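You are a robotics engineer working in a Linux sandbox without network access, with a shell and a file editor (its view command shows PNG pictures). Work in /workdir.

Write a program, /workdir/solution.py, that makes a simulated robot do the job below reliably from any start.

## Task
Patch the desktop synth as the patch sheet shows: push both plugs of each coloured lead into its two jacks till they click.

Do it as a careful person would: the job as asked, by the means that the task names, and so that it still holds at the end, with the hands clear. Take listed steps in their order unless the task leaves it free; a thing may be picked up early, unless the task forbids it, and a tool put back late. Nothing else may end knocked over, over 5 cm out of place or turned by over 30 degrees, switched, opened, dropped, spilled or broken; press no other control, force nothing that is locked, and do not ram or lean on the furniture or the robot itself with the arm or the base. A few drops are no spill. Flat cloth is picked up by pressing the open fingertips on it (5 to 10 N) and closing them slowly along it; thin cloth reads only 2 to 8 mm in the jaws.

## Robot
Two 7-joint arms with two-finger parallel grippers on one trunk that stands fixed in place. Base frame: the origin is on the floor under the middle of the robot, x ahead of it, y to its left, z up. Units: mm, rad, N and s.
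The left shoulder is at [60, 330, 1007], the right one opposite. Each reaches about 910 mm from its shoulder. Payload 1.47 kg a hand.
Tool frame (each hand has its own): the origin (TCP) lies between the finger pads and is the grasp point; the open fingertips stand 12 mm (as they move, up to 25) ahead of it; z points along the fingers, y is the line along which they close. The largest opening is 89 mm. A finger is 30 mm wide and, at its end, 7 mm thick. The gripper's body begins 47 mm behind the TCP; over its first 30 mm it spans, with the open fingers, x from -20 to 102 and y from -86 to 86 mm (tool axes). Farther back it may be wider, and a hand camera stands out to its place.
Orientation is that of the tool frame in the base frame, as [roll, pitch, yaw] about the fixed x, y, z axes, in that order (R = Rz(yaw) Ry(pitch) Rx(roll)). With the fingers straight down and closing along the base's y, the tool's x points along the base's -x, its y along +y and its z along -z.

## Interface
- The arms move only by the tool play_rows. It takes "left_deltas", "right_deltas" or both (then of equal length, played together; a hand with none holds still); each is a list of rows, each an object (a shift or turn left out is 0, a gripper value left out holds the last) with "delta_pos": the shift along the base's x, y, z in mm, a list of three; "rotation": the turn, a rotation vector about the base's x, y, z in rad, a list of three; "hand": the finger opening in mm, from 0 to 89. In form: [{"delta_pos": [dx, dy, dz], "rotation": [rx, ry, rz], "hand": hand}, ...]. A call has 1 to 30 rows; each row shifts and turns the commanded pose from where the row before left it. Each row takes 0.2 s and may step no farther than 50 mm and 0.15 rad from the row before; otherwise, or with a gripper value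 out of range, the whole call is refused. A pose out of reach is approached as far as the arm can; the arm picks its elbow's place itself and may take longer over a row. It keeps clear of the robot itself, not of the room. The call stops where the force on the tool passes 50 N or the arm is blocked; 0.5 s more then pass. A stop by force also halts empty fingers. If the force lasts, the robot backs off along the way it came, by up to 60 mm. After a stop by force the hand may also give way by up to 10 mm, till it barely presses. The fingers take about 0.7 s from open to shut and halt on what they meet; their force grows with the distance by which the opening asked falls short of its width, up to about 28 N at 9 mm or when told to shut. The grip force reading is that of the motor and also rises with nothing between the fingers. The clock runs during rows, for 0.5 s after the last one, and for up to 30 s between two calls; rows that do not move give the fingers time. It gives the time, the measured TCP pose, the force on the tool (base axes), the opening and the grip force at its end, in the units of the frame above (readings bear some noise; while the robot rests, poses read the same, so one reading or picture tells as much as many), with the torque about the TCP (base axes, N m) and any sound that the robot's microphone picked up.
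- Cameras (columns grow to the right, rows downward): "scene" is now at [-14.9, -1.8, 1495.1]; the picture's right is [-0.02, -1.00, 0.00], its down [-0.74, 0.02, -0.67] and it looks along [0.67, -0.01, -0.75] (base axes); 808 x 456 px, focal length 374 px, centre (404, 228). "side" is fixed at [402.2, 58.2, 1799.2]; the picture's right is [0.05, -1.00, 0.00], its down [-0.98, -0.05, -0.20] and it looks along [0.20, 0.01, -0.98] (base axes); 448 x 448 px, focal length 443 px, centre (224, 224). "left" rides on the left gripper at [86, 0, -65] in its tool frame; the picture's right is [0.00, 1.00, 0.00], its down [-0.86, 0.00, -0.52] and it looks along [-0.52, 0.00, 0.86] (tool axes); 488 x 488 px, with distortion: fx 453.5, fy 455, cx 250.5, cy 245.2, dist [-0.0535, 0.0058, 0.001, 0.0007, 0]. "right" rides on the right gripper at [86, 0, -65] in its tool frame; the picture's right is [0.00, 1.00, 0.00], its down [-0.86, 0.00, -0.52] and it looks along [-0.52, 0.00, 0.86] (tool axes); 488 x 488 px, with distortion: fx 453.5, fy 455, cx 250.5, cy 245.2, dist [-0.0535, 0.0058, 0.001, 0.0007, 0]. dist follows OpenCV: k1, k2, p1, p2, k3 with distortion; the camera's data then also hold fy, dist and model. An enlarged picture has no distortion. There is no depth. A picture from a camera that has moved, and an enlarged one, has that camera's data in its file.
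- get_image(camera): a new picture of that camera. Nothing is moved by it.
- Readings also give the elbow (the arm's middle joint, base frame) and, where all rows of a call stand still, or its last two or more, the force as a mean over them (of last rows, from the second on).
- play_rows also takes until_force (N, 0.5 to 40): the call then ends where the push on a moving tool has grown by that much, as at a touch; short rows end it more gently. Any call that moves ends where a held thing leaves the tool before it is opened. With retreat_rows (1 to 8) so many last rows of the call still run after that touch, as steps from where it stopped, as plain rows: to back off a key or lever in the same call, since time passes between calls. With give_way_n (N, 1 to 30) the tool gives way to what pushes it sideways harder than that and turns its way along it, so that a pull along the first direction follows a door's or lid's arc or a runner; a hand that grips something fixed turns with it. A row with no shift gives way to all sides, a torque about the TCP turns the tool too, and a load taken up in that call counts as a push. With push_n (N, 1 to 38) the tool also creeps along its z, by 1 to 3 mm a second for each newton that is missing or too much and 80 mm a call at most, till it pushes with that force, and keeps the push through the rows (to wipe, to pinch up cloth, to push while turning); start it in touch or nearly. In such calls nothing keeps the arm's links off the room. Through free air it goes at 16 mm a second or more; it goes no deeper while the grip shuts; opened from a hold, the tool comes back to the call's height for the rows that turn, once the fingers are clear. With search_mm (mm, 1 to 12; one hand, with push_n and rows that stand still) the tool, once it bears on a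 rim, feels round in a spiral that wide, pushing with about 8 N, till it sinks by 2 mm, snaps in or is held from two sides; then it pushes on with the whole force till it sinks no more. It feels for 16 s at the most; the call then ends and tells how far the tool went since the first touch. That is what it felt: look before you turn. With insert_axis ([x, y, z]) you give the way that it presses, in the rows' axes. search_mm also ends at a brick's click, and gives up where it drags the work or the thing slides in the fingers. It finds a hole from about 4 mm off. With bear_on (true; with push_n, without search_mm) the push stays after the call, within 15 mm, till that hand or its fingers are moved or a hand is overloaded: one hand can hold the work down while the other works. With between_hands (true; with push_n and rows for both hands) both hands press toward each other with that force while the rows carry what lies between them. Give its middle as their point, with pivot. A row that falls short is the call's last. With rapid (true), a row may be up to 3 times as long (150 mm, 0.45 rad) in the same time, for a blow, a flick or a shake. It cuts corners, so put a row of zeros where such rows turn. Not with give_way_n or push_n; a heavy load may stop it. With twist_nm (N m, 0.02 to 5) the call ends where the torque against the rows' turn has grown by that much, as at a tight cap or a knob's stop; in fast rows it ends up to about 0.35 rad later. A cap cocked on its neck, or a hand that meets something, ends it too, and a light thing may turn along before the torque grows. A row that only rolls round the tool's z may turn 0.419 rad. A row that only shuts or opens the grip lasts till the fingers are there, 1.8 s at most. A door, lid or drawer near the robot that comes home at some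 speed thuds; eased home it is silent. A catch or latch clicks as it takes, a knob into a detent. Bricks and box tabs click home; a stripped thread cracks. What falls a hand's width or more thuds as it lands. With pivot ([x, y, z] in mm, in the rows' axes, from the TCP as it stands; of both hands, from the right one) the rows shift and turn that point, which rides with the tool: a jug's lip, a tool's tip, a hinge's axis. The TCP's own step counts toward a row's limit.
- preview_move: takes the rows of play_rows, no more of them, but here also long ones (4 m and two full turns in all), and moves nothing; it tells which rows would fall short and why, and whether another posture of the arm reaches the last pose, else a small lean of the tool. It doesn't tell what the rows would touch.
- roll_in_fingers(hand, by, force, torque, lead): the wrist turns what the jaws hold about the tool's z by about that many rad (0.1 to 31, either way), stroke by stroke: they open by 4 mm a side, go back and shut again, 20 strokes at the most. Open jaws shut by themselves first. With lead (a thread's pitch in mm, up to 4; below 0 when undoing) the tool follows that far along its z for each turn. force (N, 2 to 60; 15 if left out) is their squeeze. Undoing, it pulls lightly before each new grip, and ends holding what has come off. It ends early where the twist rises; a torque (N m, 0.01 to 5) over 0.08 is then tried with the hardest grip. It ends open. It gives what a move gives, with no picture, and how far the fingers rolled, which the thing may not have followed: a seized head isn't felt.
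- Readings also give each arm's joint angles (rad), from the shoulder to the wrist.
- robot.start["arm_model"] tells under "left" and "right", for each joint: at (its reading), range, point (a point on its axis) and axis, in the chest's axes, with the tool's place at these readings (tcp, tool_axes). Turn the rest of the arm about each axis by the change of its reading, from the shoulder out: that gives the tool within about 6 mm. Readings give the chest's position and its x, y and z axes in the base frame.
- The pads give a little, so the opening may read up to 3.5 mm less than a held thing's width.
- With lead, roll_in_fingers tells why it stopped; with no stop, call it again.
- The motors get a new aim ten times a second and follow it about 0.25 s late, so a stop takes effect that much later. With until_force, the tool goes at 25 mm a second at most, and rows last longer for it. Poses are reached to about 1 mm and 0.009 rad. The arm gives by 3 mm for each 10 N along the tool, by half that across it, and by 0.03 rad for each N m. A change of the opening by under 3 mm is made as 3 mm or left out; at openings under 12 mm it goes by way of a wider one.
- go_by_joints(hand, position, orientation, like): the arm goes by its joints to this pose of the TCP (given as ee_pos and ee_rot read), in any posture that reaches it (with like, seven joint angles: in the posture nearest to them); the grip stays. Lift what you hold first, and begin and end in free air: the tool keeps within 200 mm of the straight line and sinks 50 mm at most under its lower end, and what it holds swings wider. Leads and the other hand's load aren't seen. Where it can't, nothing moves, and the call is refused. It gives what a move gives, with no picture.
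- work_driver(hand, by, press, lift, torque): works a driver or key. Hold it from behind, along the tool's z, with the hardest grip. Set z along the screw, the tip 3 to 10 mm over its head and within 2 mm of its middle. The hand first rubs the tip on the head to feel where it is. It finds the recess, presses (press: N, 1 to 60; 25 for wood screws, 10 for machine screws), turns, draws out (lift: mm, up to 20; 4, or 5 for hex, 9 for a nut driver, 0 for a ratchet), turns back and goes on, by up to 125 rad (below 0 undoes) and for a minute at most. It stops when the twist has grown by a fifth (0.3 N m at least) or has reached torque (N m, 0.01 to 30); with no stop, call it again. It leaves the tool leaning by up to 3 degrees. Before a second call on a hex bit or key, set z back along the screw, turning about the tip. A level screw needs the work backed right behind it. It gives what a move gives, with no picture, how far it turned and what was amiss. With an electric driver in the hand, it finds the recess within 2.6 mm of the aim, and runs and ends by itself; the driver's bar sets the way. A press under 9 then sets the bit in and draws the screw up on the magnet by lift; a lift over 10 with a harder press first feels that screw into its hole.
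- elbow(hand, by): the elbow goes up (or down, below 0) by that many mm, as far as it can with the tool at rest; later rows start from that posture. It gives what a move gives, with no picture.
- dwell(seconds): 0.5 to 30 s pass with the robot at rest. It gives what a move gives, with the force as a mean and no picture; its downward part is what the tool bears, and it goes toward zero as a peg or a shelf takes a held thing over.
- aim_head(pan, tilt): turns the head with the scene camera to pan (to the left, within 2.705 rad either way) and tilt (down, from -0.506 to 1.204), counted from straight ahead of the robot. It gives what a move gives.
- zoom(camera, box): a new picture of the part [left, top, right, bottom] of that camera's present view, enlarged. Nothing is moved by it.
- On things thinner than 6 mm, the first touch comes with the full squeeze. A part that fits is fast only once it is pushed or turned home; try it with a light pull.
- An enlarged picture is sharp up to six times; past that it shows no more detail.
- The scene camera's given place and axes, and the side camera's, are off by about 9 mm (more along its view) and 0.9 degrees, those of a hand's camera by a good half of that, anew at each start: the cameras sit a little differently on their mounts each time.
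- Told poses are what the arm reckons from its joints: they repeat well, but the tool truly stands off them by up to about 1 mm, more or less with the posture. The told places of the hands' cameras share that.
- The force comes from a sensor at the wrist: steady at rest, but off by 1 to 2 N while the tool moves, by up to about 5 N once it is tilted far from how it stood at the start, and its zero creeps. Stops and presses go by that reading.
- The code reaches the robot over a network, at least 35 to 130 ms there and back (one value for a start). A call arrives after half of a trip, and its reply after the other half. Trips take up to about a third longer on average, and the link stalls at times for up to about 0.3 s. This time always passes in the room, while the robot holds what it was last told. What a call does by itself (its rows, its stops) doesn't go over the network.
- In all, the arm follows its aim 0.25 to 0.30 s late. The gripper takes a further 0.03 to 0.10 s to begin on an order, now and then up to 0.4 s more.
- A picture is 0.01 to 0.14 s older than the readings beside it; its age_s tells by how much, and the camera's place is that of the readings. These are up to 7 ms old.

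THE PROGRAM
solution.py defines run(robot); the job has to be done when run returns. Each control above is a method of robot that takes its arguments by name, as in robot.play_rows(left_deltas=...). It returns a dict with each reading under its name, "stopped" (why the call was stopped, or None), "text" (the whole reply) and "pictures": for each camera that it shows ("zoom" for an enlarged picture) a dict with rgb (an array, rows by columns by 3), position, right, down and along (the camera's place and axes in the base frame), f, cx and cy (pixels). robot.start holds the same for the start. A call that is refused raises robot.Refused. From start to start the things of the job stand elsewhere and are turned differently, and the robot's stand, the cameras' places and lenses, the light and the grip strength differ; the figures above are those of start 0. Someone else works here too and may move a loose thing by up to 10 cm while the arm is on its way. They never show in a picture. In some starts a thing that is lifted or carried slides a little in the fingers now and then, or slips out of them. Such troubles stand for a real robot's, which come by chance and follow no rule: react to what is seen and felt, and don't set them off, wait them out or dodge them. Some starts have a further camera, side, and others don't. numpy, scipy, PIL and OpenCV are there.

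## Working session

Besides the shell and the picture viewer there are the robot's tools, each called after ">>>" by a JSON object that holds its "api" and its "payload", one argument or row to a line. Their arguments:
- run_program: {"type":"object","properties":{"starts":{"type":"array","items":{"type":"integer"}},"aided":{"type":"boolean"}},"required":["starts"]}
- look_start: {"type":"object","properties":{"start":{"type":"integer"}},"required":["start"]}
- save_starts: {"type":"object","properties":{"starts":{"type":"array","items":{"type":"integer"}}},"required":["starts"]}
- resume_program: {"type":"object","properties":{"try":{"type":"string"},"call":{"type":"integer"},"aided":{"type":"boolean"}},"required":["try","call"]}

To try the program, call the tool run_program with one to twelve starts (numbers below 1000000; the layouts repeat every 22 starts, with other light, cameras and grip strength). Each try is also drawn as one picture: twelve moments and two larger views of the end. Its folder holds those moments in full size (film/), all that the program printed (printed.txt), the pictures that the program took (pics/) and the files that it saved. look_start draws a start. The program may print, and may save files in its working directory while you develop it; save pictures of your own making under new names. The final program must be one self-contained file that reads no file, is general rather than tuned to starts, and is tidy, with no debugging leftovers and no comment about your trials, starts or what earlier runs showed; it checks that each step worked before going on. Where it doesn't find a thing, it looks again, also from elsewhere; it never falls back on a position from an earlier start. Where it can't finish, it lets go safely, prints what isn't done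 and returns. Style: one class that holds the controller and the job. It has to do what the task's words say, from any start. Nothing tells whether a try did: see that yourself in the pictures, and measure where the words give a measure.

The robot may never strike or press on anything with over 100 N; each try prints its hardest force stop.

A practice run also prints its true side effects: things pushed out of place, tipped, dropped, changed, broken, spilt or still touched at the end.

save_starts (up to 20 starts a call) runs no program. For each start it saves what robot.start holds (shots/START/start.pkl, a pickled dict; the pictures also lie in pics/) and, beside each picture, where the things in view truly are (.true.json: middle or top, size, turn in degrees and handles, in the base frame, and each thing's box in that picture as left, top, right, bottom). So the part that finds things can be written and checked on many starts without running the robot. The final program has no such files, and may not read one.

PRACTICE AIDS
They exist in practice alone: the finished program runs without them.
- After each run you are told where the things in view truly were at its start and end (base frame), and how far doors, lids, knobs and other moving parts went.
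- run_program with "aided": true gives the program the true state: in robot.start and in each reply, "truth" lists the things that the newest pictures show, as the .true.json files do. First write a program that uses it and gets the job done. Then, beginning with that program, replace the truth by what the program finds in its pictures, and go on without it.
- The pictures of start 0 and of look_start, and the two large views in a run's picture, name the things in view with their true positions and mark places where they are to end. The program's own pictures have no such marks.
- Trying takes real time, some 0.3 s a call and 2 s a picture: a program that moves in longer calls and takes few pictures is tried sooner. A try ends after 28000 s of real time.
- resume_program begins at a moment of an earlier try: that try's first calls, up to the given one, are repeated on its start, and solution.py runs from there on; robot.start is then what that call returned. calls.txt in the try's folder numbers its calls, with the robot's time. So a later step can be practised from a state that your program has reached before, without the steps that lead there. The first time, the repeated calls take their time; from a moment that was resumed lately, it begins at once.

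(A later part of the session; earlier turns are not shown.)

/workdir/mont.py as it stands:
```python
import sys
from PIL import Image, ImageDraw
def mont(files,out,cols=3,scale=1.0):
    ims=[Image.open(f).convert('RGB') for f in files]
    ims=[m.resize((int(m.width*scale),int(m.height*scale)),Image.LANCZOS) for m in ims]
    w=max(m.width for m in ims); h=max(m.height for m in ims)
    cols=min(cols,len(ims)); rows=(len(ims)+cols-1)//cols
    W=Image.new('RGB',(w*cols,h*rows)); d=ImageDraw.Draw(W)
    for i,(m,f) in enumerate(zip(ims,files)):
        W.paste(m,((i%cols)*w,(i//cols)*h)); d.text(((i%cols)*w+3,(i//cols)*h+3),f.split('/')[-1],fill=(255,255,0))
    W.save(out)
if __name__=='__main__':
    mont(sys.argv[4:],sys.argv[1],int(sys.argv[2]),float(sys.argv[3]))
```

```bash
cd /workdir; cat src/g_job.py src/z_run.py; cat src/e_plan.py
```

```text
    # ---- the job ----

    def places(self, colour):
        """Where to look for a loose plug of this colour, the likeliest place first."""
        known = self.loose.get(colour, [])
        places = [np.mean([middle_of(plug) for plug in known], 0)] if known else []
        if self.anchor(colour) is not None:
            u = JACKS[self.anchor(colour)][0]
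            spots = [(u, -85, -30), (u, 30, 10), (u - 110, -70, -30), (u + 110, -70, -30), (u - 110, 50, 0), (u + 110, 50, 0)]
        else:
            height = RADIUS - SYNTH_HEIGHT
            spots = [(u, -125, height) for u in (0, -150, 150, -300, 300)]
            spots += [(u, v, height) for u in (-300, 300) for v in (20, 130)] + [(-90, 30, 10), (90, 30, 10)]
        return places + [self.place(spot) for spot in spots]

    def hand_for(self, colour, jack, place):
        """The arm that suits a plug near this place and its jack best."""
        def cost(hand):
            plan = self.plan_insertion(hand, self.loose.get(colour, []), jack)
            far = [np.linalg.norm((point - self.shoulder(hand))[:2]) for point in (place, self.place(JACKS[jack]))]
            return max(far[0], far[1] - 130) + (-200 if plan else 0) - 40 * (hand == self.hand)
        return min(HANDS, key=cost)

    def search(self, colour, jack):
        """The loose plugs of this colour and the views that show them; none if they are nowhere to be seen."""
        places, checked = self.places(colour), set()
        for number, place in enumerate(places):
            self.use(self.hand_for(colour, jack, place))
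            if self.hand not in checked:
                self.follow_synth()
                checked.add(self.hand)
            plugs, views = self.observe(colour, place)
            if plugs:
                self.loose[colour] = plugs
                return plugs, views
            if number == 0 and self.anchor(colour) is None:
                self.use(None)
                self.survey([colour])
                places[1:1] = [plug.shoulder for plug in self.loose[colour]]
        self.loose[colour] = []
        return [], []

    def choose(self, colour, jack, plugs, views):
        """Picks the arm and the grasp: (plug, grasp, views, whether the grasp suits the jack)."""
        for swaps in range(3):
            other = HANDS[1 - HANDS.index(self.hand)]
            plan = direct = self.plan_insertion(self.hand, plugs, jack, views)
            swap = not direct and swaps == 0 and self.plan_insertion(other, plugs, jack, views)
            if not direct and not swap:
                plan = self.plan_shift(self.hand, colour, plugs, views)
            if plan:
                _, plug, grasp = plan
                self.log("plan", self.hand, "direct" if direct else "shift", plan[0], self.local(plug.shoulder), grasp.side, grasp.held and grasp.held.shoulder, grasp.held and np.degrees(np.arccos(grasp.held.axis[2])), grasp.opening, self.twists(plugs, grasp, jack))  #dbg
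                return plug, grasp, views, direct is not None
            if swaps == 2 or not (swap or self.plan_shift(other, colour, plugs, views)):
                break
            self.use(other)
            self.follow_synth()
            plugs, views = self.observe(colour, middle_of(plugs[0]))
        raise Setback("the plug lies where the fingers cannot take it")

    def connect(self, colour, jack, plugs, views):
        """One go at getting one of these plugs into the jack, or to where the next go can."""
        for plug, socket in itertools.product(plugs, self.patch[colour]):
            u, v, w = self.local(plug.shoulder) - JACKS[socket]
            if np.hypot(u, v) < 4 and w < PIN - 4 and plug.axis[2] < -0.95:
                self.seated.add(socket)
                self.proud.add(socket)
                return
        plug, grasp, views, direct = self.choose(colour, jack, plugs, views)
        if grasp.held is None:
            return self.drag(colour, plug, grasp)
        self.take(colour, plug, grasp, views)
        self.loose[colour] = []
        insertion = self.insertion(self.hand, self.held, jack) if direct else None
        if insertion is None:
            return self.lay(colour, grasp.side, jack)
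        if self.anchor(colour) is None:
            self.bring_lead(colour, jack, grasp.side, insertion[1])
        else:
            self.bring_end(jack, grasp.side, insertion[1])
        self.insert(jack, insertion[1])

    def low_views(self, target):
        """Pictures of a place on the panel from low down, which show how high its plugs stand."""
        views = []
        for ahead, aside in ((42, 0), (35, 25), (35, -25)):
            views += filter(None, [self.look(target + UP * 15, 200, ahead, aside, others=views)])
        if not views:
            raise Setback("the arm cannot look at the plugs")
        return views

    def mend(self, colour, jack):
        """Pushes home a plug that stands proud, or plugs it in anew if a push has failed before."""
        self.use(self.nearer_hand(self.place(JACKS[jack])))
        self.follow_synth()
        score, plug = self.fit_standing(self.low_views(self.place(JACKS[jack])), colour, jack)
        self.log("mend", score, self.local(plug.shoulder) - JACKS[jack], jack in self.stuck)  #dbg
        if score < 0.45:
            self.unseat(colour, jack)
            raise Setback("the plug is not seen in its jack")
        if jack in self.stuck:
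            self.insert(jack, self.draw(colour, plug, jack))
        else:
            self.finish(plug, jack)

    def hopeless(self, plugs, views, jack, goes):
        """Whether further goes at the loose end of a lead are unlikely to get it into the jack."""
        if not plugs or goes > 4:
            return True
        return goes > 2 and not any(self.plan_insertion(hand, plugs, jack, views) for hand in HANDS)

    def restart(self, colour, found):
        """Draws a lead's front plug and brings the whole lead anew, so that its other end comes to lie better."""
        front, back = self.patch[colour]
        self.use(self.nearer_hand(self.place(JACKS[front])))
        if back not in self.follow_synth() and not found:
            raise Setback("the other plug is not found")
        self.log("restart")  #dbg
        self.target = front
        self.awkward.add(colour)
        bearing = self.draw(colour, Plug(self.place(JACKS[front]), -UP), front)
        self.bring_lead(colour, front, UP, bearing)
        self.insert(front, bearing)

    def recover(self, colour, jack):
        """Frees the hand after a setback: a plug that it still holds is put down."""
        self.awkward.add(colour)
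        if self.held is None:
            return
        for _ in range(2):
            try:
                if self.holds():
                    return self.lay(colour, UP, jack)
            except self.mishaps as setback:
                print(f"The {colour} plug is not put down: {setback}.")
        self.shift(-UP * max(1, self.room(*self.aim()) - 2), step=5, until_force=3)
        self.leave()

    def prepare(self):
        """Finds the synth, reads the sheet and finds the leads; the colours in the order to take them."""
        if self.synth is None:
            for hand in HANDS:
                self.hand = hand
                self.swing(self.parking())
            self.hand = None
        self.use(None)
        self.synth = self.find_synth()
        self.find_patch()
        for hand in HANDS:
            self.use(hand)
        self.use(None)
        return self.survey(list(COLOURS))

    def done(self, jack):
        return jack in self.seated and jack not in self.proud

    def patch_lead(self, colour):
        for jack in self.patch[colour]:
            self.laid, setbacks, goes = [], 0, 0
            for _ in range(10):
                if self.done(jack) or setbacks == 5 or (jack >= 8 and self.anchor(colour) is None):
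                    break
                self.target = jack
                self.mark(colour, jack)  #dbg
                try:
                    if jack in self.proud:
                        self.mend(colour, jack)
                        continue
                    plugs, views = self.search(colour, jack)
                    goes += 1
                    if jack >= 8 and self.hopeless(plugs, views, jack, goes):
                        goes = 0
                        self.restart(colour, bool(plugs))
                    elif plugs:
                        self.connect(colour, jack, plugs, views)
                    else:
                        break
                except self.mishaps as setback:
                    print(f"Setback with the {colour} lead: {setback}.")
                    self.log("SETBACK", colour, jack, setback)  #dbg
                    self.head_picture(self.place([(u, v, 0) for u in (-300, 300) for v in (-200, 200)]))  #dbg
                    setbacks += 1
                    self.recover(colour, self.target)

    def inspect(self):
        """Checks that each seated plug is still there and stands no higher than its neighbours."""
        for side in (-1, 1):
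            self.use(self.nearer_hand(self.place([side * 84, 25, 0])))
            empty = self.follow_synth()
            views, heights = self.low_views(self.place([side * 84, 25, 0])), {}
            for colour, jacks in self.patch.items():
                for jack in jacks:
                    if self.done(jack) and JACKS[jack][0] * side > 0:
                        score, plug = self.fit_standing(views, colour, jack)
                        self.log("inspect", colour, jack, score, self.local(plug.shoulder) - JACKS[jack], jack in empty)  #dbg
                        if score > 0.45:
                            heights[jack] = plug.shoulder[2] - self.synth[2]
                        elif jack in empty:
                            self.unseat(colour, jack)
            usual = np.clip(np.median(list(heights.values()) or [0]), -1.5, 0.5)
            self.proud.update(jack for jack, height in heights.items() if height > usual + 1.4)
            self.log("PROUD", self.proud, usual)  #dbg

    def missing(self):
        return [(colour, jack) for colour, jacks in self.patch.items() for jack in jacks if not self.done(jack)]

    def work(self):
        """Patches all leads, in further rounds for those that are found wanting; True if the last round was inspected."""
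        order, inspected, fruitless = [], False, 0
        for _ in range(6):
            clicks = self.clicks
            try:
                order, inspected = order or self.prepare(), False
                for colour in order:
                    self.patch_lead(colour)
                self.mark("inspection", 0)  #dbg
                self.inspect()
                inspected = True
            except self.mishaps as setback:
                print(f"Setback: {setback}.")
            fruitless += self.clicks == clicks
            if fruitless == 3 or (inspected and not self.missing()):
                break
        return inspected

    def run(self):
        inspected = self.work()
        try:
            self.use(None)
        except self.mishaps as setback:
            print(f"The arm is not parked: {setback}.")
        self.head_picture(self.place([(u, v, 0) for u in (-300, 300) for v in (-200, 200)]))  #dbg
        missing = [f"{colour} ({'front' if jack < 8 else 'back'} row)" for colour, jack in self.missing()]
        if not self.patch:
            print("Nothing is patched.")
        elif missing:
            print("Not plugged in: " + ", ".join(missing) + ".")
        else:
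            print("All leads are patched." if inspected else "All plugs have clicked, but they could not be inspected.")

    def mark(self, *what):  #dbg
        import pickle  #dbg
        self.log("==== ", *what)  #dbg
        keep = {k: v for k, v in self.__dict__.items() if k not in ("robot", "state", "hull", "orders", "mishaps")}  #dbg
        keep["loose"] = {c: [tuple(p) for p in ps] for c, ps in self.loose.items()}  #dbg
        with open("marks.pkl", "ab") as f:  #dbg
            pickle.dump((CALLS[0], what, keep), f)  #dbg
  #dbg

def run(robot):
    robot = Counted(robot)  #dbg
    Patcher(robot).run()
CALLS = [0]  #dbg
class Counted:  #dbg
    def __init__(self, robot): self.r, self.start, self.Refused = robot, robot.start, robot.Refused  #dbg
    def __getattr__(self, name):  #dbg
        def call(**k):  #dbg
            CALLS[0] += 1  #dbg
            return getattr(self.r, name)(**k)  #dbg
        return call  #dbg
    # ---- planning a grasp ----

    @staticmethod
    def grasp(plug, side, slant, gap, depth, flipped=False):
        """The grasp from one side with the fingers at slant (degrees) to the plug, the camera at its cord end.

        The fingertips end gap short of the shoulder and reach depth past the plug's axis.
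        """
        sine, cosine = np.sin(np.radians(slant)), np.cos(np.radians(slant))
        rotation = frame(plug.axis * cosine - side * sine, (-plug.axis * sine - side * cosine) * (-1 if flipped else 1))
        position = (plug.shoulder - plug.axis * (gap + FINGER_HALF * sine + FINGER_TIP * cosine)
                    + side * (FINGER_HALF * abs(cosine) + FINGER_TIP * sine - depth))
        return Grasp(position, rotation, side, Plug((plug.shoulder - position) @ rotation, plug.axis @ rotation), AJAR)

    @staticmethod
    def gripped(held):
        """The places on the barrel that lie between the pads, by their distance from the shoulder, 0.5 mm apart."""
        stations = np.arange(0.25, BARREL, 0.5)
        x, _, z = (held.shoulder - stations[:, None] * held.axis).T
        return stations[(abs(x) < FINGER_HALF) & (z < FINGER_TIP) & (z > -12)]

    def contact(self, held):
        """The length of barrel that lies between the pads."""
        return 0.5 * len(self.gripped(held))

    def swivelled(self, held, offset):
        """The held plug after it has turned between the pads so far that its tip is off by this much."""
        pivot = self.gripped(held).mean() if self.contact(held) else 0.0
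        axis = unit(held.axis + offset / (PIN + pivot))
        return Plug(held.shoulder + (axis - held.axis) * pivot, axis)

    @staticmethod
    def holding(held, shoulder, axis, side):
        """The tool pose that puts the held plug at this place, with the hand on this side of it."""
        rotation = frame(axis, side) @ frame(held.axis, -UP).T
        return shoulder - rotation @ held.shoulder, rotation

    def upright(self, held, jack, height, bearing):
        """The tool pose, pointing along bearing, that holds the shoulder at this height over a jack."""
        return self.holding(held, self.place(JACKS[jack]) + UP * height, -UP, -heading(bearing))

    def bearing(self, hand, jack):
        """The direction in which the hand best points at a jack."""
        reach = self.place(JACKS[jack]) - self.shoulder(hand)
        return (np.arctan2(reach[1], reach[0]) + self.synth[3]) / 2

    def insertion(self, hand, held, jack):
        """The cheapest (cost, bearing) at which the held plug can be set into a jack, or None."""
        natural = self.bearing(hand, jack)
        options = []
        for offset in np.radians([0, -12, 12, -25, 25, -40, 40, -55, 55]):
            room = self.room(*self.upright(held, jack, 16, natural + offset))
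            if room > 1.5:
                options.append((abs(offset) * 3 + max(0, 8 - room) * 0.3, natural + offset))
        best = (np.inf, None)
        for cost, bearing in sorted(options):
            if cost < best[0]:
                cost += max(self.strain(hand, *self.upright(held, jack, height, bearing)) for height in (12, 80))
                best = min(best, (cost, bearing), key=lambda option: option[0])
        return best if best[0] < np.inf else None

    def clutter(self, views, grasp):
        """The share of the fingertips' room that every view shows taken by some lead."""
        tips = np.array([(x, sign * (grasp.opening / 2 + y), z) for x in range(-15, 16, 5) for y in (0, 2.5, 5, 7.5, 9.5)
                         for sign in (-1, 1) for z in (FINGER_TIP, FINGER_TIP - 5)])
        points = grasp.position + tips @ grasp.rotation.T
        for view in views:
            if "leads" not in view:
                view["leads"] = np.max([self.mask(view, colour) for colour in COLOURS], 0)
        return np.min([sample(view["leads"], project(view, points)[0]) for view in views], 0).mean() if views else 0

    def grasps(self, plug, slants, gaps, flips, views):
        """The (cost, grasp) pairs that keep the hand clear of everything, cheapest first."""
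        level = abs(plug.axis[2]) < 0.1
        top = frame(plug.axis, UP if abs(plug.axis[2]) < 0.97 else -heading(self.synth[3]))
        rolls = [0, -7, 7] if level else [0, -15, 15, -30, 30, -50, 50, -70, 70, -90, 90, -120, 120, -150, 150, 180]
        found = []
        for roll in np.radians(rolls):
            side = top[:, 0] * np.cos(roll) + top[:, 1] * np.sin(roll)
            for slant, gap, flipped in itertools.product(slants, gaps, flips):
                for depth in (16, 12, 9, 6.7, 5.5, 4):
                    grasp = self.grasp(plug, side, slant, gap, depth, flipped)
                    rooms = self.clearances(grasp.position + self.hull @ grasp.rotation.T)
                    if rooms[:8].min() > (-1 if level else 2) and rooms[8:].min() > 3:
                        break
                else:
                    continue
                thin = not -20 < gap < BARREL
                contact = 10 if thin else self.contact(grasp.held)
                if contact < 8 or any(self.room(grasp.position + side * back, grasp.rotation) < 4 for back in (20, 45)):
                    continue
                choices = [grasp._replace(opening=opening) for opening in ((16.0, 12.0) if thin else (AJAR, 19.0))]
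                shares = [self.clutter(views, choice) for choice in choices]
                narrow = int(shares[1] + 0.01 < shares[0])
                missed = any(np.linalg.norm(grasp.position - place) < 7 for place in self.missed)
                cost = (0.35 * max(0, 15 - contact) + 0.6 * max(0, 5.5 - depth) + 0.5 * (gap < 3) + abs(roll) + flipped
                        + 0.25 * max(0, 10 - rooms[24:].min()) + 45 * shares[narrow] + 0.3 * narrow + POOR * missed)
                found.append((cost, choices[narrow]))
        return sorted(found, key=lambda option: option[0])

    def can_take(self, hand, grasp):
        return all(self.reaches(hand, grasp.position + grasp.side * back, grasp.rotation) for back in (0, 50))

    def twists(self, plugs, grasp, jack):
        """Whether this grasp leaves the lead's other end on the side away from its jack, which kinks the cord."""
        partners = dict(self.patch.values())
        if jack not in partners or len(plugs) != 2:
            return False
        aside = (np.mean([plug.shoulder for plug in plugs], 0) - grasp.position) @ grasp.rotation[:, 1]
        return aside * (JACKS[partners[jack]] - JACKS[jack])[0] < 0

    def plan_insertion(self, hand, plugs, jack, views=()):
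        """The best (cost, plug, grasp) with which this arm can take one of the plugs to the jack, or None."""
        best, insertions = None, {}
        slants = (42, 50, 57, 65) if jack >= 8 else (50, 57, 65, 72, 79)
        for plug in plugs:
            for cost, grasp in self.grasps(plug, slants, (4, -1, -6), (False,), views)[:60]:
                if cost >= POOR or (best is not None and cost >= best[0]):
                    break
                key = tuple(np.round(grasp.held.shoulder, 1))
                if key not in insertions:
                    insertions[key] = self.insertion(hand, grasp.held, jack)
                if insertions[key]:
                    cost += insertions[key][0] + 3 * self.twists(plugs, grasp, jack)
                    if (best is None or cost < best[0]) and self.can_take(hand, grasp):
                        best = (cost, plug, grasp)
        return best

    def plan_shift(self, hand, colour, plugs, views):
        """The best (cost, plug, grasp) with which this arm can move one of the plugs at all, or None.

        If need be it takes the cone, the pin or the cord; a grasp on the cord holds no plug.
        """
        options = []
        for plug in plugs:
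            for extra, gaps in ((0, (4, -1, -8, 12)), (1, (36, -33))):
                grasps = self.grasps(plug, (90, 78, 102, 65, 115, 50, 130), gaps, (False, True), views)
                options += [(cost + extra, plug, grasp) for cost, grasp in grasps[:100]]
        best = self.first_in_reach(hand, options)
        if best is None or best[0] > 4:
            for plug in plugs:
                cord = self.cord(views, colour, plug)
                for k in range(4, len(cord) - 3, 3):
                    axis = unit(cord[k - 3] - cord[k + 3])
                    middle = cord[k] + UP * max(0, self.table + RADIUS - cord[k][2])
                    grasps = self.grasps(Plug(middle + axis * (36 + FINGER_HALF), axis), (90, 65, 115), (36,), (False, True), views)
                    options += [(cost + 3 + k / 15, plug, grasp._replace(held=None)) for cost, grasp in grasps[:20]]
            best = self.first_in_reach(hand, options)
        return best

    def first_in_reach(self, hand, options):
        return next((option for option in sorted(options, key=lambda option: option[0]) if self.can_take(hand, option[2])), None)
```

```bash
cd /workdir; ls runs | tail -20; cat rs.py; cat s.sh; cat ed.py; cat pic.py; cat src/y_dbg.py; ls runs/031* 
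```

```text
029_start71
029_start80
029_start82
029_start83
029_start84
029_start85
029_start87
030_start68
031_start10
031_start11
031_start12
031_start15
031_start35
031_start39
031_start68
031_start7
031_start8
031_start83
031_start84
031_start9
exec(open('/workdir/cal.py').read().split("if __na"+"me")[0])
def restore(d,call):
    mk=[m for m in marks(d) if m[0]<=call][-1]
    p=Patcher.__new__(Patcher); p.faults={h:np.zeros(11) for h in HANDS}; p.__dict__.update(mk[2]); p.state={'chest position':[0,0,1007.1]}; p.hull=p.tool_hull()
    p.loose={c:[Plug(*x) for x in v] for c,v in p.loose.items()}
    p.log=lambda *a:print('   log',*a)
    return p
def setq(p,h,q):
    p.hand=h; p.synth=p.synth_by_hand[h]; p.state[h+'_joint angles']=np.array(q); p.orders={h:p.forward(h,np.array(q))[:2]}
#!/bin/bash
# condensed log of a try
grep -v '   \.' $1/log.txt | grep -v " jacks \| survey \| press \| carry room\| close \| touch \|heard: snap\| patch " | sed 's/array//g; s/  */ /g' | cut -c1-${2:-170}
def sub(f,a,b):
    s=open('/workdir/src/'+f).read()
    assert s.count(a)==1,(f,a,s.count(a))
    open('/workdir/src/'+f,'w').write(s.replace(a,b))
def between(f,a,b,new):
    s=open('/workdir/src/'+f).read()
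    i=s.index(a); j=s.index(b,i) if b else len(s)
    open('/workdir/src/'+f,'w').write(s[:i]+new+s[j:])
"""pic.py DIR CALL... : montage of the pictures taken at or just before/after these calls"""
import sys,glob,os,subprocess
d=sys.argv[1]
calls=[l.split() for l in open(d+'/calls.txt') if l[0].isdigit()]
pics=[f for f in sorted(glob.glob(d+'/pics/*.png'),key=lambda f:int(os.path.basename(f).split('_')[0])) if not os.path.basename(f).startswith('000')]
nums=[int(c[0]) for c in calls if c[3] in('get_image','zoom')]
fs=[]
for a in sys.argv[2:]:
    n=int(a.strip('+z'))
    if a.endswith('z'): fs.append(next(f for k,f in zip(nums,pics) if k>=n and 'zoom' in f))
    else: fs.append([f for k,f in zip(nums,pics) if k<=n][-1])
print(fs)
subprocess.run(['python3','/workdir/mont.py','/workdir/v/a.png',os.environ.get('COLS','3'),os.environ.get('SC','0.9')]+fs)
    def log(self, *items):  #dbg
        np.set_printoptions(precision=2, suppress=True, linewidth=200)  #dbg
        with open("log.txt", "a") as f:  #dbg
            print("%7.1f #%d" % (self.state["time_s"], CALLS[0]), *[round(float(i), 2) if isinstance(i, (float, np.floating)) else i for i in items], file=f)  #dbg
  #dbg
    def trace(self, hand, goal, rows, options):  #dbg
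        notes = [l[:170] for l in self.state["text"].splitlines() if not l.startswith(("time_s", "left_", "right_", "chest", "head pan", "stopped in row", "stops so far", "left joints", "right joints"))]  #dbg
        odd = notes or (self.state["stopped"] and "until_force" not in options)  #dbg
        self.log("  NOTE" if odd else "   .", hand[0], rows, options, "off", self.reading(hand)[0] - goal, "F", self.state[hand + "_wrist_force"], "q", self.joints(hand), (self.state["stopped"] or "")[:90], notes)  #dbg
  #dbg
runs/031_start10:
calls.txt
film
film.png
log.txt
marks.pkl
pics
printed.txt
solution.py

runs/031_start11:
calls.txt
film
film.png
log.txt
marks.pkl
pics
printed.txt
solution.py

runs/031_start12:
calls.txt
film
film.png
log.txt
marks.pkl
pics
printed.txt
solution.py

runs/031_start15:
calls.txt
film
film.png
log.txt
marks.pkl
pics
printed.txt
solution.py

runs/031_start35:
calls.txt
film
film.png
log.txt
marks.pkl
pics
printed.txt
solution.py

runs/031_start39:
calls.txt
film
film.png
log.txt
marks.pkl
pics
printed.txt
solution.py

runs/031_start68:
calls.txt
film
film.png
log.txt
marks.pkl
pics
printed.txt
solution.py

runs/031_start7:
calls.txt
film
film.png
log.txt
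marks.pkl
pics
printed.txt
solution.py

runs/031_start8:
calls.txt
film
film.png
log.txt
marks.pkl
pics
printed.txt
solution.py

runs/031_start83:
calls.txt
film
film.png
log.txt
marks.pkl
pics
printed.txt
solution.py

runs/031_start84:
calls.txt
film
film.png
log.txt
marks.pkl
pics
printed.txt
solution.py

runs/031_start9:
calls.txt
film
film.png
log.txt
marks.pkl
pics
printed.txt
solution.py
```

```bash
cd /workdir; cat src/b_see.py | head -80; cat src/c_plug.py
```

```text
    # ---- pictures ----

    @staticmethod
    def develop(picture):
        """A picture's camera data with its grey, hue, saturation and value, free of colour cast."""
        rgb = cv2.GaussianBlur(np.asarray(picture["rgb"], np.float32), (0, 0), 0.7) + 1
        top = rgb.max(2)
        neutral = rgb[(rgb.min(2) > 0.72 * top) & (top > 30) & (top < 235)]
        if len(neutral) > 500:
            rgb /= np.median(neutral / neutral.mean(1, keepdims=True), 0)
        hue, saturation, value = cv2.split(cv2.cvtColor(rgb, cv2.COLOR_RGB2HSV))
        axes = np.column_stack([picture["right"], picture["down"], picture["along"]])
        return {"grey": rgb.mean(2), "hue": (hue + 60) % 360 - 60, "saturation": saturation, "value": value,
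                "rgb": picture["rgb"],  #dbg
                "eye": np.array(picture["position"], float), "axes": axes, "f": picture["f"],
                "fy": picture.get("fy", picture["f"]), "cx": picture["cx"], "cy": picture["cy"],
                "dist": picture.get("dist", np.zeros(5))}

    @staticmethod
    def sag(chain, faults):
        """The turn and shift from where an arm reckons its hand to where it is; chain is the joints' points and axes."""
        points, axes = chain
        spins = faults[6:, None] * axes[1:6]
        return turn(spins.sum(0)), np.cross(points[1:6], spins).sum(0)

    def corrected(self, view, faults):
        """A hand camera's view with the camera where these faults of its mount and its arm put it."""
        eye, axes, chain = view["told"]
        rotation, shift = self.sag(chain, faults)
        return dict(view, eye=rotation @ (eye + axes @ faults[:3]) + shift, axes=rotation @ axes @ turn(faults[3:6]))

    @staticmethod
    def mask(view, colour):
        if colour not in view:
            low, high, least, most = COLOURS[colour]
            hue, saturation = view["hue"], view["saturation"]
            chroma = saturation * view["value"] * ((hue > low) & (hue < high))
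            core = chroma * ((saturation > least) & (saturation < most) & (chroma > 7))
            peak = cv2.dilate(cv2.morphologyEx(core, cv2.MORPH_OPEN, np.ones((2, 2))), np.ones((5, 5)))
            found = (peak > 0) & (chroma > 0.45 * peak)
            view[colour] = cv2.morphologyEx(found.astype(np.float32), cv2.MORPH_CLOSE, np.ones((3, 3)))
        return view[colour]

    # ---- finding the synth ----

    @staticmethod
    def panel_pattern(step):
        """How the synth's top looks from above: light panel, dark strip, knobs, jacks and rim."""
        u, v, _ = np.moveaxis(plane_grid(np.zeros(3), np.eye(3), (-192, 192), (-48, 132), step), -1, 0)
        column = (u % PITCH) - PITCH / 2
        light = (abs(u) < 180) & (v > -35) & ~((abs(u) < 171) & (v > 23) & (v < 64.5))
        light &= (abs(u) > 168) | ((np.hypot(column, v - 108) > 10) & (np.hypot(column, v) > 6))
        return cv2.GaussianBlur(light.astype(np.float32), (0, 0), 0.8)

    def match_panel(self, view, centre, span, heights, yaws, step):
        """The best fit (score, [x, y, z, yaw]) of the panel's pattern within span of centre."""
        pattern = self.panel_pattern(step)
        shade = cv2.GaussianBlur(np.sqrt(view["grey"]), (0, 0), 0.3 * step * view["f"] / project(view, centre)[1])
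        best = (-1.0, None)
        for height in heights:
            sight = centre - view["eye"]
            middle = view["eye"] + sight * (height - view["eye"][2]) / sight[2]
            for yaw in yaws:
                grid = plane_grid(middle, synth_axes(yaw), (-192 - span, 192 + span), (-48 - span, 132 + span), step)
                flat = sample(shade, project(view, grid)[0], float(shade.mean()))
                _, score, _, (column, row) = cv2.minMaxLoc(cv2.matchTemplate(flat, pattern, cv2.TM_CCOEFF_NORMED))
                if score > best[0]:
                    best = (score, np.append(grid[row, column] + synth_axes(yaw) @ [192, 48, 0], yaw))
        return best

    def find_panel(self, view):
        """The synth's pose anywhere in a wide view, at desk height and facing the robot."""
        along = view["axes"][:, 2]
        centre = view["eye"] + along * (800 - view["eye"][2]) / along[2]
        yaws = np.arctan2(along[1], along[0]) + np.radians(np.arange(-40, 41, 4))
        return self.match_panel(view, centre, 360, (740, 790, 840), yaws, 4.0)

    def refine_panel(self, view, pose, rise):
        yaws = pose[3] + np.radians(np.arange(-3, 3.1, 0.75))
        return self.match_panel(view, pose[:3], 45, pose[2] + rise * np.linspace(-1, 1, 9), yaws, 1.5)
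    # ---- finding plugs ----

    def likeness(self, view, colour, centres, axes):
        """How well barrels with these middles and axes match the coloured shape in a view, up to 1."""
        pixel, depth = project(view, centres)
        sight = unit(centres - view["eye"])
        flat = project(view, centres + axes)[0] - pixel + 1e-6
        along = unit(flat)
        across = along[..., ::-1] * [1, -1]
        cosine = abs((sight * axes).sum(-1))[..., None]
        sine = np.sqrt(1 - np.minimum(cosine, 1) ** 2)
        # Probes: weight, length seen from the side, length seen end on, fixed length, sideways offset.
        probes = np.array([(1, 15 * t, 5 * t, -2 * t, w) for t in (-1, -0.5, 0, 0.5, 1) for w in (-5, 0, 5)]
                          + [(-1, 15 * t, 0, 0, w) for t in (-1, -0.5, 0, 0.5, 1) for w in (-9.5, 9.5)]
                          + [(-1, 15, 5, 2.5, w) for w in (-5, 5)] + [(-1, -15, -2.5, -3, w) for w in (-6.5, 6.5)]
                          + [(-2, 15, 7, gap, 0) for gap in (2.5, 7, 13)]
                          + [(2, -15, -7, -2.5, 0), (2, -24, -3, -2, 0), (1, -30, -3, -2, 0)])
        weight, side, end, fixed, offset = probes.T
        spots = (sine * side + cosine * end + fixed)[..., None] * along[..., None, :] + offset[:, None] * across[..., None, :]
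        scale = view["f"] / depth * np.sqrt(np.linalg.norm(centres - view["eye"], axis=-1) / depth)
        seen = sample(self.mask(view, colour), pixel[..., None, :] + spots * scale[..., None, None])
        return seen @ weight / weight[weight > 0].sum()

    def guess_plugs(self, views, colour, points, directions):
        """Rough (score, plug) pairs, best first, with barrels at some of the points."""
        thickness = np.full(len(points), RADIUS)
        for view in views:
            pixels, depth = project(view, points)
            inner = cv2.distanceTransform(self.mask(view, colour).astype(np.uint8), cv2.DIST_L2, 3)
            girth = sample(inner, pixels) * depth / view["f"]
            thickness = np.minimum(thickness, np.where(girth > 11, 0, girth))
        order = np.argsort(-thickness)[:np.count_nonzero(thickness > 3.2)]
        seeds = []
        while len(order) and len(seeds) < 60:
            seeds.append(points[order[0]])
            order = order[np.linalg.norm(points[order] - seeds[-1], axis=1) > 5.5]
        guesses = []
        for seed in seeds:
            centres = seed + np.array([-3.0, 0, 3])[:, None, None] * directions
            axes = np.broadcast_to(directions, centres.shape)
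            scores = np.mean([self.likeness(view, colour, centres, axes) for view in views], 0)
            best = np.unravel_index(scores.argmax(), scores.shape)
            guesses.append((scores[best], Plug(centres[best] + axes[best] * BARREL / 2, axes[best])))
        return self.distinct(guesses, 0.4)

    @staticmethod
    def spine(plug, start=-BARREL - CONE, end=PIN):
        """Points along a plug's axis."""
        return plug.shoulder + np.arange(start, end + 0.1, 2.5)[:, None] * plug.axis

    def distinct(self, guesses, least):
        """The guesses that score at least that and do not run through a better one."""
        kept = []
        for score, plug in sorted(guesses, key=lambda guess: -guess[0]):
            body = self.spine(plug, -BARREL, 0)
            if score > least and all(cdist(body, self.spine(other, end=0)).min() > 9 for _, other in kept):
                kept.append((score, plug))
        return kept

    @staticmethod
    def outline(eye, plug):
        """Points on the edge of a plug's coloured part as seen from eye, and the way outward at each."""
        shoulder, axis = plug
        height = (eye - shoulder) @ axis
        toward = eye - shoulder - axis * height
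        distance = np.linalg.norm(toward) + 1e-6
        toward = toward / distance
        side = np.cross(axis, toward)
        points, normals = [], []
        flanks = [(s, RADIUS) for s in np.linspace(2 - BARREL, -2, 7)] + [(-BARREL - 4.5, 3.7), (-BARREL - 7.5, 3.3)]
        for station, radius in flanks:
            lean = min(radius / distance, 1)
            for sign in (-1, 1):
                points.append((station, radius * lean, sign * radius * np.sqrt(1 - lean ** 2)))
                normals.append((0, 0, sign))
        for station, out, offsets in ((0, 1, (4.2, 5, 5.8)), (-BARREL, -1, (5.3, 6))):
            rim = -1 if (height - station) * out > 0 else 1
            for offset in offsets + tuple(-o for o in offsets):
                depth = np.sqrt(RADIUS ** 2 - offset ** 2)
                slant = abs(height - station) / distance * offset / depth
                points.append((station, rim * depth, offset))
                normals.append(unit([out * np.hypot(height - station, distance) / distance, 0, slant * 0.7]))
        basis = np.array([axis, toward, side])
        return shoulder + np.array(points) @ basis, np.array(normals) @ basis

    def edges(self, view, colour, plug, reach):
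        """Where the colour ends near each point of the outline: pixels, outward ways and weights."""
        points, normals = self.outline(view["eye"], plug)
        pixels, depth = project(view, points)
        scale = view["f"] / depth.mean()
        out = unit(project(view, points + normals)[0] - pixels + 1e-9)
        steps = np.linspace(-reach - 1, reach + 1, 33)
        widths = np.linspace(-0.4, 0.4, 3)
        spots = steps[:, None, None] * out[:, None, None] + widths[:, None] * (out[:, ::-1] * [1, -1])[:, None, None]
        spots = pixels[:, None, None] + spots * scale
        inside = sample(self.mask(view, colour), spots).mean(2)
        chroma = sample(view["saturation"] * view["value"], spots).mean(2)
        gain = np.cumsum(inside - 0.5, 1)
        rough = gain.argmax(1)
        weight = np.clip((gain.max(1) * 2 - gain[:, -1]) / 4 - 3, 0, 1) * (rough > 2) * (rough < 30)
        fall = np.maximum(-np.gradient(chroma, axis=1), 0) ** 2
        fall *= abs(steps - steps[rough, None]) < max(1.6 / scale, 0.5)
        found = (fall @ steps + 1e-3 * steps[rough]) / (fall.sum(1) + 1e-3)
        return pixels + out * found[:, None] * scale, out / scale, weight

    def fit_plug(self, views, colour, plug, prior=None):
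        """The plug moved until its outline lies on the colour's edges in all views."""
        for reach in (3.5, 2.5, 1.5, 1.0):
            marks = [self.edges(view, colour, plug, reach) for view in views]
            middle, start = middle_of(plug), plug.axis
            sideways = frame(start, np.array([0.31, 0.53, 0.79]))[:, :2]

            def moved(x):
                axis = unit(start + sideways @ x[3:] / BARREL)
                return Plug(middle + x[:3] + axis * BARREL / 2, axis)

            def misfit(x):
                errors = [x * 0.15] + ([prior(moved(x))] if prior else [])
                for view, (pixels, out, weight) in zip(views, marks):
                    off = project(view, self.outline(view["eye"], moved(x))[0])[0] - pixels
                    errors.append(weight * softened((off * out).sum(1) / (0.15 * reach)))
                return np.concatenate(errors)

            x = np.zeros(5)
            for _ in range(3):
                error = misfit(x)
                slopes = np.array([misfit(x + d) - error for d in np.eye(5) * 1e-3]).T / 1e-3
                x -= 0.8 * np.linalg.lstsq(slopes, error, rcond=None)[0]
            plug = moved(x)
        return np.mean([self.likeness(view, colour, middle_of(plug), plug.axis) for view in views]), plug

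    def find_plugs(self, views, colour, centre, span):
        """The (score, plug) pairs of one colour round centre that are not seated, in any attitude, best first."""
        across, heights = np.arange(-span, span + 1, 3.0), self.table + np.arange(7, 140, 3.0)
        points = np.stack(np.meshgrid(centre[0] + across, centre[1] + across, heights), -1).reshape(-1, 3)
        for view in views:
            points = points[sample(self.mask(view, colour), project(view, points)[0]) > 0.5]
        points = points[self.distances(points, self.solids()) > 2.5]
        rise = np.linspace(-1, 1, 260)
        angle = np.arange(len(rise)) * np.pi * (3 - np.sqrt(5))
        directions = np.column_stack([np.cos(angle) * np.sqrt(1 - rise ** 2), np.sin(angle) * np.sqrt(1 - rise ** 2), rise])
        guesses = self.guess_plugs(views, colour, points, directions)[:5]
        fits = [self.fit_resting(views, colour, plug) for _, plug in guesses]
        return self.distinct([(score, plug) for score, plug in fits if self.spine(plug)[:, 2].min() > self.table - 3
                              and self.distances(self.spine(plug, -BARREL, -8), self.solids()).min() > 2.5], 0.6)

    def fit_resting(self, views, colour, plug):
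        """As fit_plug, knowing that a barrel that touches the table all along lies level."""
        score, plug = self.fit_plug(views, colour, plug)
        if middle_of(plug)[2] < self.table + RADIUS + 5 and abs(plug.axis[2]) < 0.5:
            axis = unit(plug.axis * [1, 1, 0])
            flat = Plug(middle_of(plug) + axis * BARREL / 2, axis)
            flat_score, flat = self.fit_plug(views, colour, flat, lambda fit: fit.axis[2:] * 600)
            if flat.shoulder[2] < self.table + RADIUS + 2 and flat_score > score - 0.06:
                return flat_score, flat
        return score, plug

    def confirmed(self, views, colour, plugs):
        """These plugs fitted to all views, best first, without the phantoms that two real ones make between them."""
        def in_line(plug, other):
            eyes = np.array([view["eye"] for view in views])
            return np.linalg.norm(np.cross(middle_of(other) - eyes, unit(middle_of(plug) - eyes)), axis=1).min() < 9

        kept = []
        for score, plug in self.distinct([self.fit_resting(views, colour, plug) for plug in plugs], 0.45):
            if score > 0.85 or not any(in_line(plug, other) for other in kept):
                kept.append(plug)
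            self.log("confirmed", colour, score, self.local(plug.shoulder), plug.axis, len(kept))  #dbg
        return kept[:2 if self.anchor(colour) is None else 1]

    def cord(self, views, colour, plug):
        """Points 4 mm apart along the cord from this plug on, as far as the views show it."""
        shades = [cv2.GaussianBlur(self.mask(view, colour), (0, 0), 2.5) for view in views]
        bends = np.array(list(itertools.product((-0.22, 0, 0.22), repeat=3)))
        paths, scores = self.spine(plug, -BARREL - CONE, 2.5 - BARREL - CONE)[None, ::-1], np.zeros(1)
        for _ in range(28):
            ahead = unit(paths[:, -1] - paths[:, -2])[:, None]
            steps = unit(ahead + bends)
            points = paths[:, -1, None] + 4 * steps
            seen = np.mean([sample(shade, project(view, points)[0], 0.4) for shade, view in zip(shades, views)], 0)
            seen *= (self.distances(points, self.solids()) > -5) & (points[..., 2] > self.table - 3)
            totals = np.where(seen > 0.5, scores[:, None] + seen + 1.5 * (steps * ahead).sum(-1), -1).ravel()
            order = np.argsort(-totals)[:np.count_nonzero(totals > 0)]
            if not len(order):
                break
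            points = points.reshape(-1, 3)
            kept = order[np.sort(np.unique(np.round(points[order] / 0.8), axis=0, return_index=True)[1])][:400]
            paths, scores = np.hstack([paths[kept // len(bends)], points[kept, None]]), totals[kept]
        return paths[0, 1:]

    def fit_standing(self, views, colour, jack):
        """The (score, plug) that stands upright in a jack, at whatever height."""
        foot = self.place(JACKS[jack])
        middles = foot + np.arange(-2, 22, 2.0)[:, None] * UP + UP * BARREL / 2
        scores = np.mean([self.likeness(view, colour, middles, np.broadcast_to(-UP, middles.shape)) for view in views], 0)
        plug = Plug(middles[scores.argmax()] - UP * BARREL / 2, -UP)
        return self.fit_plug(views, colour, plug, lambda fit: np.append((fit.shoulder - foot)[:2] * 2, fit.axis[:2] * 150))
```

```bash
cd /workdir; grep -n "stopped\|force\|Force" runs/031_start35/log.txt | grep -v "until_force" | cut -c1-330 | head -20; echo; cat runs/031_start35/printed.txt | tail -30; cat shots/13/pics/000_scene.true.json 2>/dev/null | head -60; ls shots
```

```text
162:  212.5 #150 forced True
396:  490.7 #333 forced True
671:  950.1 #614 sweep stopped 270 [17.67  0.43 32.26] [ 0.3  0.5 -0.8]
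740: 1016.2 #666 forced True
1050: 1373.0 #898 forced True
1355: 1733.4 #1127 forced True
1615: 2076.3 #1341 forced False
1705: 2201.0 #1417   NOTE r 0 joints off [ 199.25  178.61 -271.43] F [-5.7, 7.9, 8.1] q [ 0.32  0.23 -0.32  2.36  0.15  0.23 -0.26] stopped (right hand): the force on the tool passed its limit at 104 N (the readings are fr ['stopped (right hand): the force on the tool passed its limit at 104 N (the readings are from after the st
1706: 2201.0 #1417 SETBACK pink 15 the right arm was stopped on its way
1742: 2266.8 #1452 sweep stopped 180 [ -0.14 -22.49  32.04] [ 3.7 -1.6  0. ]
2153: 2809.4 #1813   NOTE r 0 joints off [-35.63 -57.99 -40.38] F [0.6, -0.1, 0.6] q [-0.32  0.27  0.39  2.31  1.35  0.2  -1.43] stopped (right hand): the force on the tool passed its limit at 50 N (the readings are fro ['stopped (right hand): the force on the tool passed its limit at 50 N (the readings are from after the stop);
2158: 2816.0 #1818   NOTE r 0 joints off [ -36.66  -16.89 -133.3 ] F [0.5, -0.8, 0.0] q [ 0.47  0.45 -0.23  2.48  0.73 -0.51 -0.34] stopped (right hand): the force on the tool passed its limit at 50 N (the readings are fro ['stopped (right hand): the force on the tool passed its limit at 50 N (the readings are from after the sto
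3377: 4398.1 #2940   NOTE r 0 joints off [-39.6  -58.28 -37.37] F [1.8, -0.8, 1.2] q [-0.38  0.26  0.46  2.3   1.65  0.2  -1.72] stopped (right hand): the force on the tool passed its limit at 50 N (the readings are fro ['stopped (right hand): the force on the tool passed its limit at 50 N (the readings are from after the stop);
3528: 4636.1 #3106   NOTE r 7 {} off [0.1  0.67 1.13] F [0.9, -1.0, 0.7] q [-0.77  0.29  0.75  2.34  2.6   0.37 -2.75] stopped in row 7 (right hand): the force on the tool passed its limit at 50 N (the reading []
3530: 4638.5 #3107   NOTE r 0 joints off [-40.63 -56.58 -35.18] F [1.5, -0.5, 1.3] q [-0.42  0.25  0.49  2.32  1.67  0.22 -1.75] stopped (right hand): the force on the tool passed its limit at 50 N (the readings are fro ['stopped (right hand): the force on the tool passed its limit at 50 N (the readings are from after the stop);
3534: 4645.5 #3112   NOTE r 0 joints off [ -37.66  -12.68 -122.7 ] F [-0.8, 1.6, 4.0] q [ 0.3   0.33 -0.08  2.41  0.98 -0.27 -0.64] stopped (right hand): the force on the tool passed its limit at 50 N (the readings are fro ['stopped (right hand): the force on the tool passed its limit at 50 N (the readings are from after the sto
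3536: 4646.6 #3113   NOTE r 0 joints off [-109.35  -21.8   -32.65] F [-1.0, 1.5, 2.3] q [ 0.3   0.37 -0.07  2.39  0.95 -0.28 -0.64] stopped (right hand): the force on the tool passed its limit at 50 N (the readings are fro ['stopped (right hand): the force on the tool passed its limit at 50 N (the readings are from after the sto

Setback with the purple lead: the plug does not come out.
Setback with the green lead: the lead caught on something.
Setback with the yellow lead: the plug did not click.
Setback with the yellow lead: the plug is not seen in its jack.
Setback with the orange lead: the plug does not come out.
Setback with the pink lead: the plug does not come out.
Setback with the pink lead: the right arm was stopped on its way.
Setback with the green lead: the lead caught on something.
The green plug is not put down: the lead caught on something.
The green plug is not put down: the lead caught on something.
Setback with the orange lead: the plug does not come out.
Setback with the orange lead: the plug does not come out.
Setback with the orange lead: the plug does not come out.
Setback with the orange lead: the plug does not come out.
Setback with the orange lead: the plug does not come out.
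Setback with the orange lead: the plug does not come out.
Setback with the orange lead: the plug does not come out.
Setback with the yellow lead: the plug lies where the fingers cannot take it.
Setback with the yellow lead: the plug lies where the fingers cannot take it.
Setback with the yellow lead: the plug lies where the fingers cannot take it.
Not plugged in: yellow (front row), yellow (back row).
{"time_s": 0.0, "things": [{"name": "red patch lead", "centre": [787.0, -242.0, 733.0], "corners": [[735.0, -213.0, 737.0], [729.0, -257.0, 737.0], [824.0, -264.0, 732.0], [829.0, -234.0, 732.0]], "top_z": 737.0, "box": [470, 179, 486, 199]}, {"name": "red patch plug", "centre": [702.0, -209.0, 737.0], "size": [14.0, 14.0, 70.0], "yaw": -50.0, "tilt": 90, "foot_top_z": [730.0, 744.0], "box": [469, 198, 474, 215]}, {"name": "red patch plug", "centre": [697.0, -253.0, 737.0], "size": [14.0, 14.0, 70.0], "yaw": 63.0, "tilt": 90, "foot_top_z": [730.0, 744.0], "box": [483, 199, 488, 216]}, {"name": "orange patch lead", "centre": [785.0, 368.0, 733.0], "corners": [[823.0, 389.0, 732.0], [726.0, 380.0, 737.0], [734.0, 337.0, 737.0], [831.0, 361.0, 732.0]], "top_z": 737.0}, {"name": "orange patch plug", "centre": [694.0, 374.0, 737.0], "size": [14.0, 14.0, 70.0], "yaw": -51.0, "tilt": 90, "foot_top_z": [730.0, 744.0]}, {"name": "orange patch plug", "centre": [702.0, 331.0, 737.0], "size": [14.0, 14.0, 70.0], "yaw": 36.0, "tilt": 90, "foot_top_z": [730.0, 744.0]}, {"name": "yellow patch lead", "centre": [569.0, -295.0, 733.0], "corners": [[583.0, -237.0, 737.0], [539.0, -244.0, 737.0], [560.0, -341.0, 732.0], [588.0, -334.0, 732.0]], "top_z": 737.0, "box": [488, 234, 525, 249]}, {"name": "yellow patch plug", "centre": [578.0, -205.0, 737.0], "size": [14.0, 14.0, 70.0], "yaw": -144.0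, "tilt": 90, "foot_top_z": [730.0, 744.0], "box": [464, 234, 488, 240]}, {"name": "yellow patch plug", "centre": [535.0, -211.0, 737.0], "size": [14.0, 14.0, 70.0], "yaw": -57.0, "tilt": 90, "foot_top_z": [730.0, 744.0], "box": [468, 246, 493, 252]}, {"name": "green patch lead", "centre": [523.0, 292.0, 733.0], "corners": [[531.0, 335.0, 732.0], [499.0, 326.0, 732.0], [514.0, 234.0, 737.0], [557.0, 244.0, 737.0]], "top_z": 737.0, "box": [281, 243, 318, 263]}, {"name": "green patch plug", "centre": [522.0, 202.0, 737.0], "size": [14.0, 14.0, 70.0], "yaw": 29.0, "tilt": 90, "foot_top_z": [730.0, 744.0], "box": [318, 250, 344, 258]}, {"name": "green patch plug", "centre": [565.0, 212.0, 737.0], "size": [14.0, 14.0, 70.0], "yaw": 178.0, "tilt": 90, "foot_top_z": [730.0, 744.0], "box": [317, 238, 342, 245]}, {"name": "blue patch lead", "centre": [738.0, 270.0, 733.0], "corners": [[777.0, 287.0, 732.0], [683.0, 292.0, 737.0], [683.0, 248.0, 737.0], [773.0, 250.0, 732.0]], "top_z": 737.0, "box": [309, 198, 328, 210]}, {"name": "blue patch plug", "centre": [650.0, 292.0, 737.0], "size": [14.0, 14.0, 70.0], "yaw": -75.0, "tilt": 90, "foot_top_z": [730.0, 744.0], "box": [304, 210, 311, 228]}, {"name": "blue patch plug", "centre": [650.0, 248.0, 737.0], "size": [14.0, 14.0, 70.0], "yaw": 75.0, "tilt": 90, "foot_top_z": [730.0, 744.0], "box": [319, 210, 325, 228]}, {"name": "purple patch lead", "centre": [509.0, 25.0, 733.0], "corners": [[507.0, 84.0, 737.0], [480.0, -12.0, 732.0], [507.0, -19.0, 732.0], [548.0, 69.0, 737.0]], "top_z": 737.0, "box": [374, 246, 413, 269]}]}0
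1
10
11
12
13
14
15
16
17
18
19
2
20
21
3
4
5
6
7
8
9
```

```bash
cd /workdir; sed -n '1690,1708p;2140,2160p' runs/031_start35/log.txt | sed 's/array//g; s/  */ /g' | cut -c1-230; python3 mont.py v/a.png 3 0.8 shots/13/pics/000_scene.png shots/9/pics/000_scene.png shots/17/pics/000_scene.png shots/2/pics/000_scene.png shots/5/pics/000_scene.png shots/20/pics/000_scene.png
```

```text
 2178.8 #1403 . r 0 joints off [-0.09 0.27 -0. ] F [1.3, -1.0, 0.8] q [ 0.5 -0.1 0.02 2.34 -0.01 0.01 0.01] []
 2179.9 #1405 sight 0.77 0.77
 2179.9 #1405 follow [1, 5, 12] [ 0.38 -0.19 0. 0.02]
 2182.8 #1406 . r 0 joints off [1.05 0.22 0.22] F [1.3, -1.1, 0.5] q [-0.69 -0.28 0.75 2.37 1.65 0.39 -1.43] []
 2184.8 #1407 . r 7 {} off [ 0.54 -0.6 0.02] F [1.1, -1.0, 0.6] q [-0.63 0.28 0.67 2.32 2.58 0.37 -2.71] []
 2191.3 #1410 . r 0 joints off [ 0.46 -0.27 0.41] F [0.8, -1.2, 0.1] q [ 0.6 0.28 -0.46 2.21 -1.29 0.12 1.24] []
 2192.3 #1412 found pink [(1.0, ([257.8, 47.2, -42.9]), ([-0.24, -0.81, -0.53]))]
 2192.3 #1412 detour 39.68 2
 2194.7 #1413 . r 0 joints off [ 0.18 -0.55 -0.15] F [1.1, -1.1, 0.6] q [ 0.8 0.13 -0.52 2.74 -0.43 -0.43 0.67] []
 2196.6 #1414 . r 0 joints off [ 0.39 0.14 -0.23] F [1.0, -1.2, 0.2] q [ 0.93 0.66 -0.49 2.57 0.45 -0.96 0.07] []
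 2197.7 #1416 found pink [(1.0, ([258.2, 46.2, -41.8]), ([-0.3 , -0.85, -0.44]))]
 2197.7 #1416 found pink [(1.0, ([258. , 46.9, -42.5]), ([-0.28, -0.84, -0.46]))]
 2197.7 #1416 confirmed pink 1.0 [258.09 46.81 -42.4 ] [-0.29 -0.84 -0.45] 1
 2197.7 #1416 plan right direct 0.19 [258.09 46.81 -42.4 ] [-0.15 -0.43 0.89] [-18.17 0. 27.46] 57.0 24.0 False
 2197.7 #1416 detour 29.23 2
 2201.0 #1417 NOTE r 0 joints off [ 199.25 178.61 -271.43] F [-5.7, 7.9, 8.1] q [ 0.32 0.23 -0.32 2.36 0.15 0.23 -0.26] stopped (right hand): the force on the tool passed its limit at 104 N (the readings are fr ['stopped (right ha
 2201.0 #1417 SETBACK pink 15 the right arm was stopped on its way
 2201.0 #1419 ==== pink 15
 2203.0 #1420 . r 0 joints off [0.24 0.82 0.7 ] F [1.0, -1.1, 1.6] q [ 0.51 -0.1 0.01 2.33 -0.04 0.01 0.04] []
 2787.7 #1798 . l 0 joints off [-0.54 0.37 -0.11] F [2.2, 0.9, -0.2] q [ 0.02 0.48 -0.03 2. -0.07 0.01 0.06] []
 2788.8 #1800 found yellow []
 2791.3 #1801 . l 0 joints off [-0.15 0.13 0.59] F [2.5, 0.7, -0.5] q [-0.56 0.14 0.47 2.11 1.33 0.26 -1.3 ] []
 2792.5 #1802 . l 3 {} off [-0.27 -0.05 0.19] F [2.1, 0.8, -0.2] q [-0.56 0.23 0.5 2.09 1.54 0.22 -1.53] []
 2793.6 #1804 found yellow []
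 2793.6 #1804 found yellow []
 2797.4 #1805 . l 0 joints off [0.21 0.34 0.31] F [2.2, 0.6, -0.7] q [ 0.45 0.29 -0.33 1.98 -0.95 0.34 0.93] []
 2798.4 #1807 found yellow []
 2798.4 #1807 found yellow []
 2798.4 #1807 found yellow []
 2800.8 #1808 . l 0 joints off [-0.62 0.13 0.13] F [1.9, 0.6, -0.7] q [-0.64 -0.36 -0.01 2.03 0. 1.47 -0. ] []
 2803.5 #1809 . r 0 joints off [-0.29 0.14 0.22] F [1.1, -1.0, 0.4] q [-0.81 -0.33 0.79 2.39 1.66 0.44 -1.42] []
 2805.5 #1810 . r 7 {} off [ 0.02 -0.07 0.13] F [0.9, -0.8, 0.7] q [-0.75 0.28 0.73 2.34 2.6 0.37 -2.76] []
 2809.4 #1813 NOTE r 0 joints off [-35.63 -57.99 -40.38] F [0.6, -0.1, 0.6] q [-0.32 0.27 0.39 2.31 1.35 0.2 -1.43] stopped (right hand): the force on the tool passed its limit at 50 N (the readings are fro ['stopped (right hand):
 2809.4 #1813 SETBACK in look
 2811.8 #1814 . r 0 joints off [ 0.51 -0.26 0.24] F [0.8, -1.0, -0.1] q [ 1.06 0.35 -0.65 2.64 0.57 -0.79 -0.17] []
 2813.2 #1815 . r 4 {} off [ 0.33 -0.28 -0.16] F [0.8, -1.0, 0.0] q [ 0.91 0.66 -0.52 2.59 0.45 -0.96 0.1 ] []
 2814.3 #1817 found yellow []
 2816.0 #1818 NOTE r 0 joints off [ -36.66 -16.89 -133.3 ] F [0.5, -0.8, 0.0] q [ 0.47 0.45 -0.23 2.48 0.73 -0.51 -0.34] stopped (right hand): the force on the tool passed its limit at 50 N (the readings are fro ['stopped (right h
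 2816.0 #1818 SETBACK in look
 2818.4 #1819 . r 0 joints off [0.17 0.19 0.42] F [1.2, -1.1, 0.2] q [-0.86 0.56 0.87 2.24 -0.16 -0.37 -0.17] []
```

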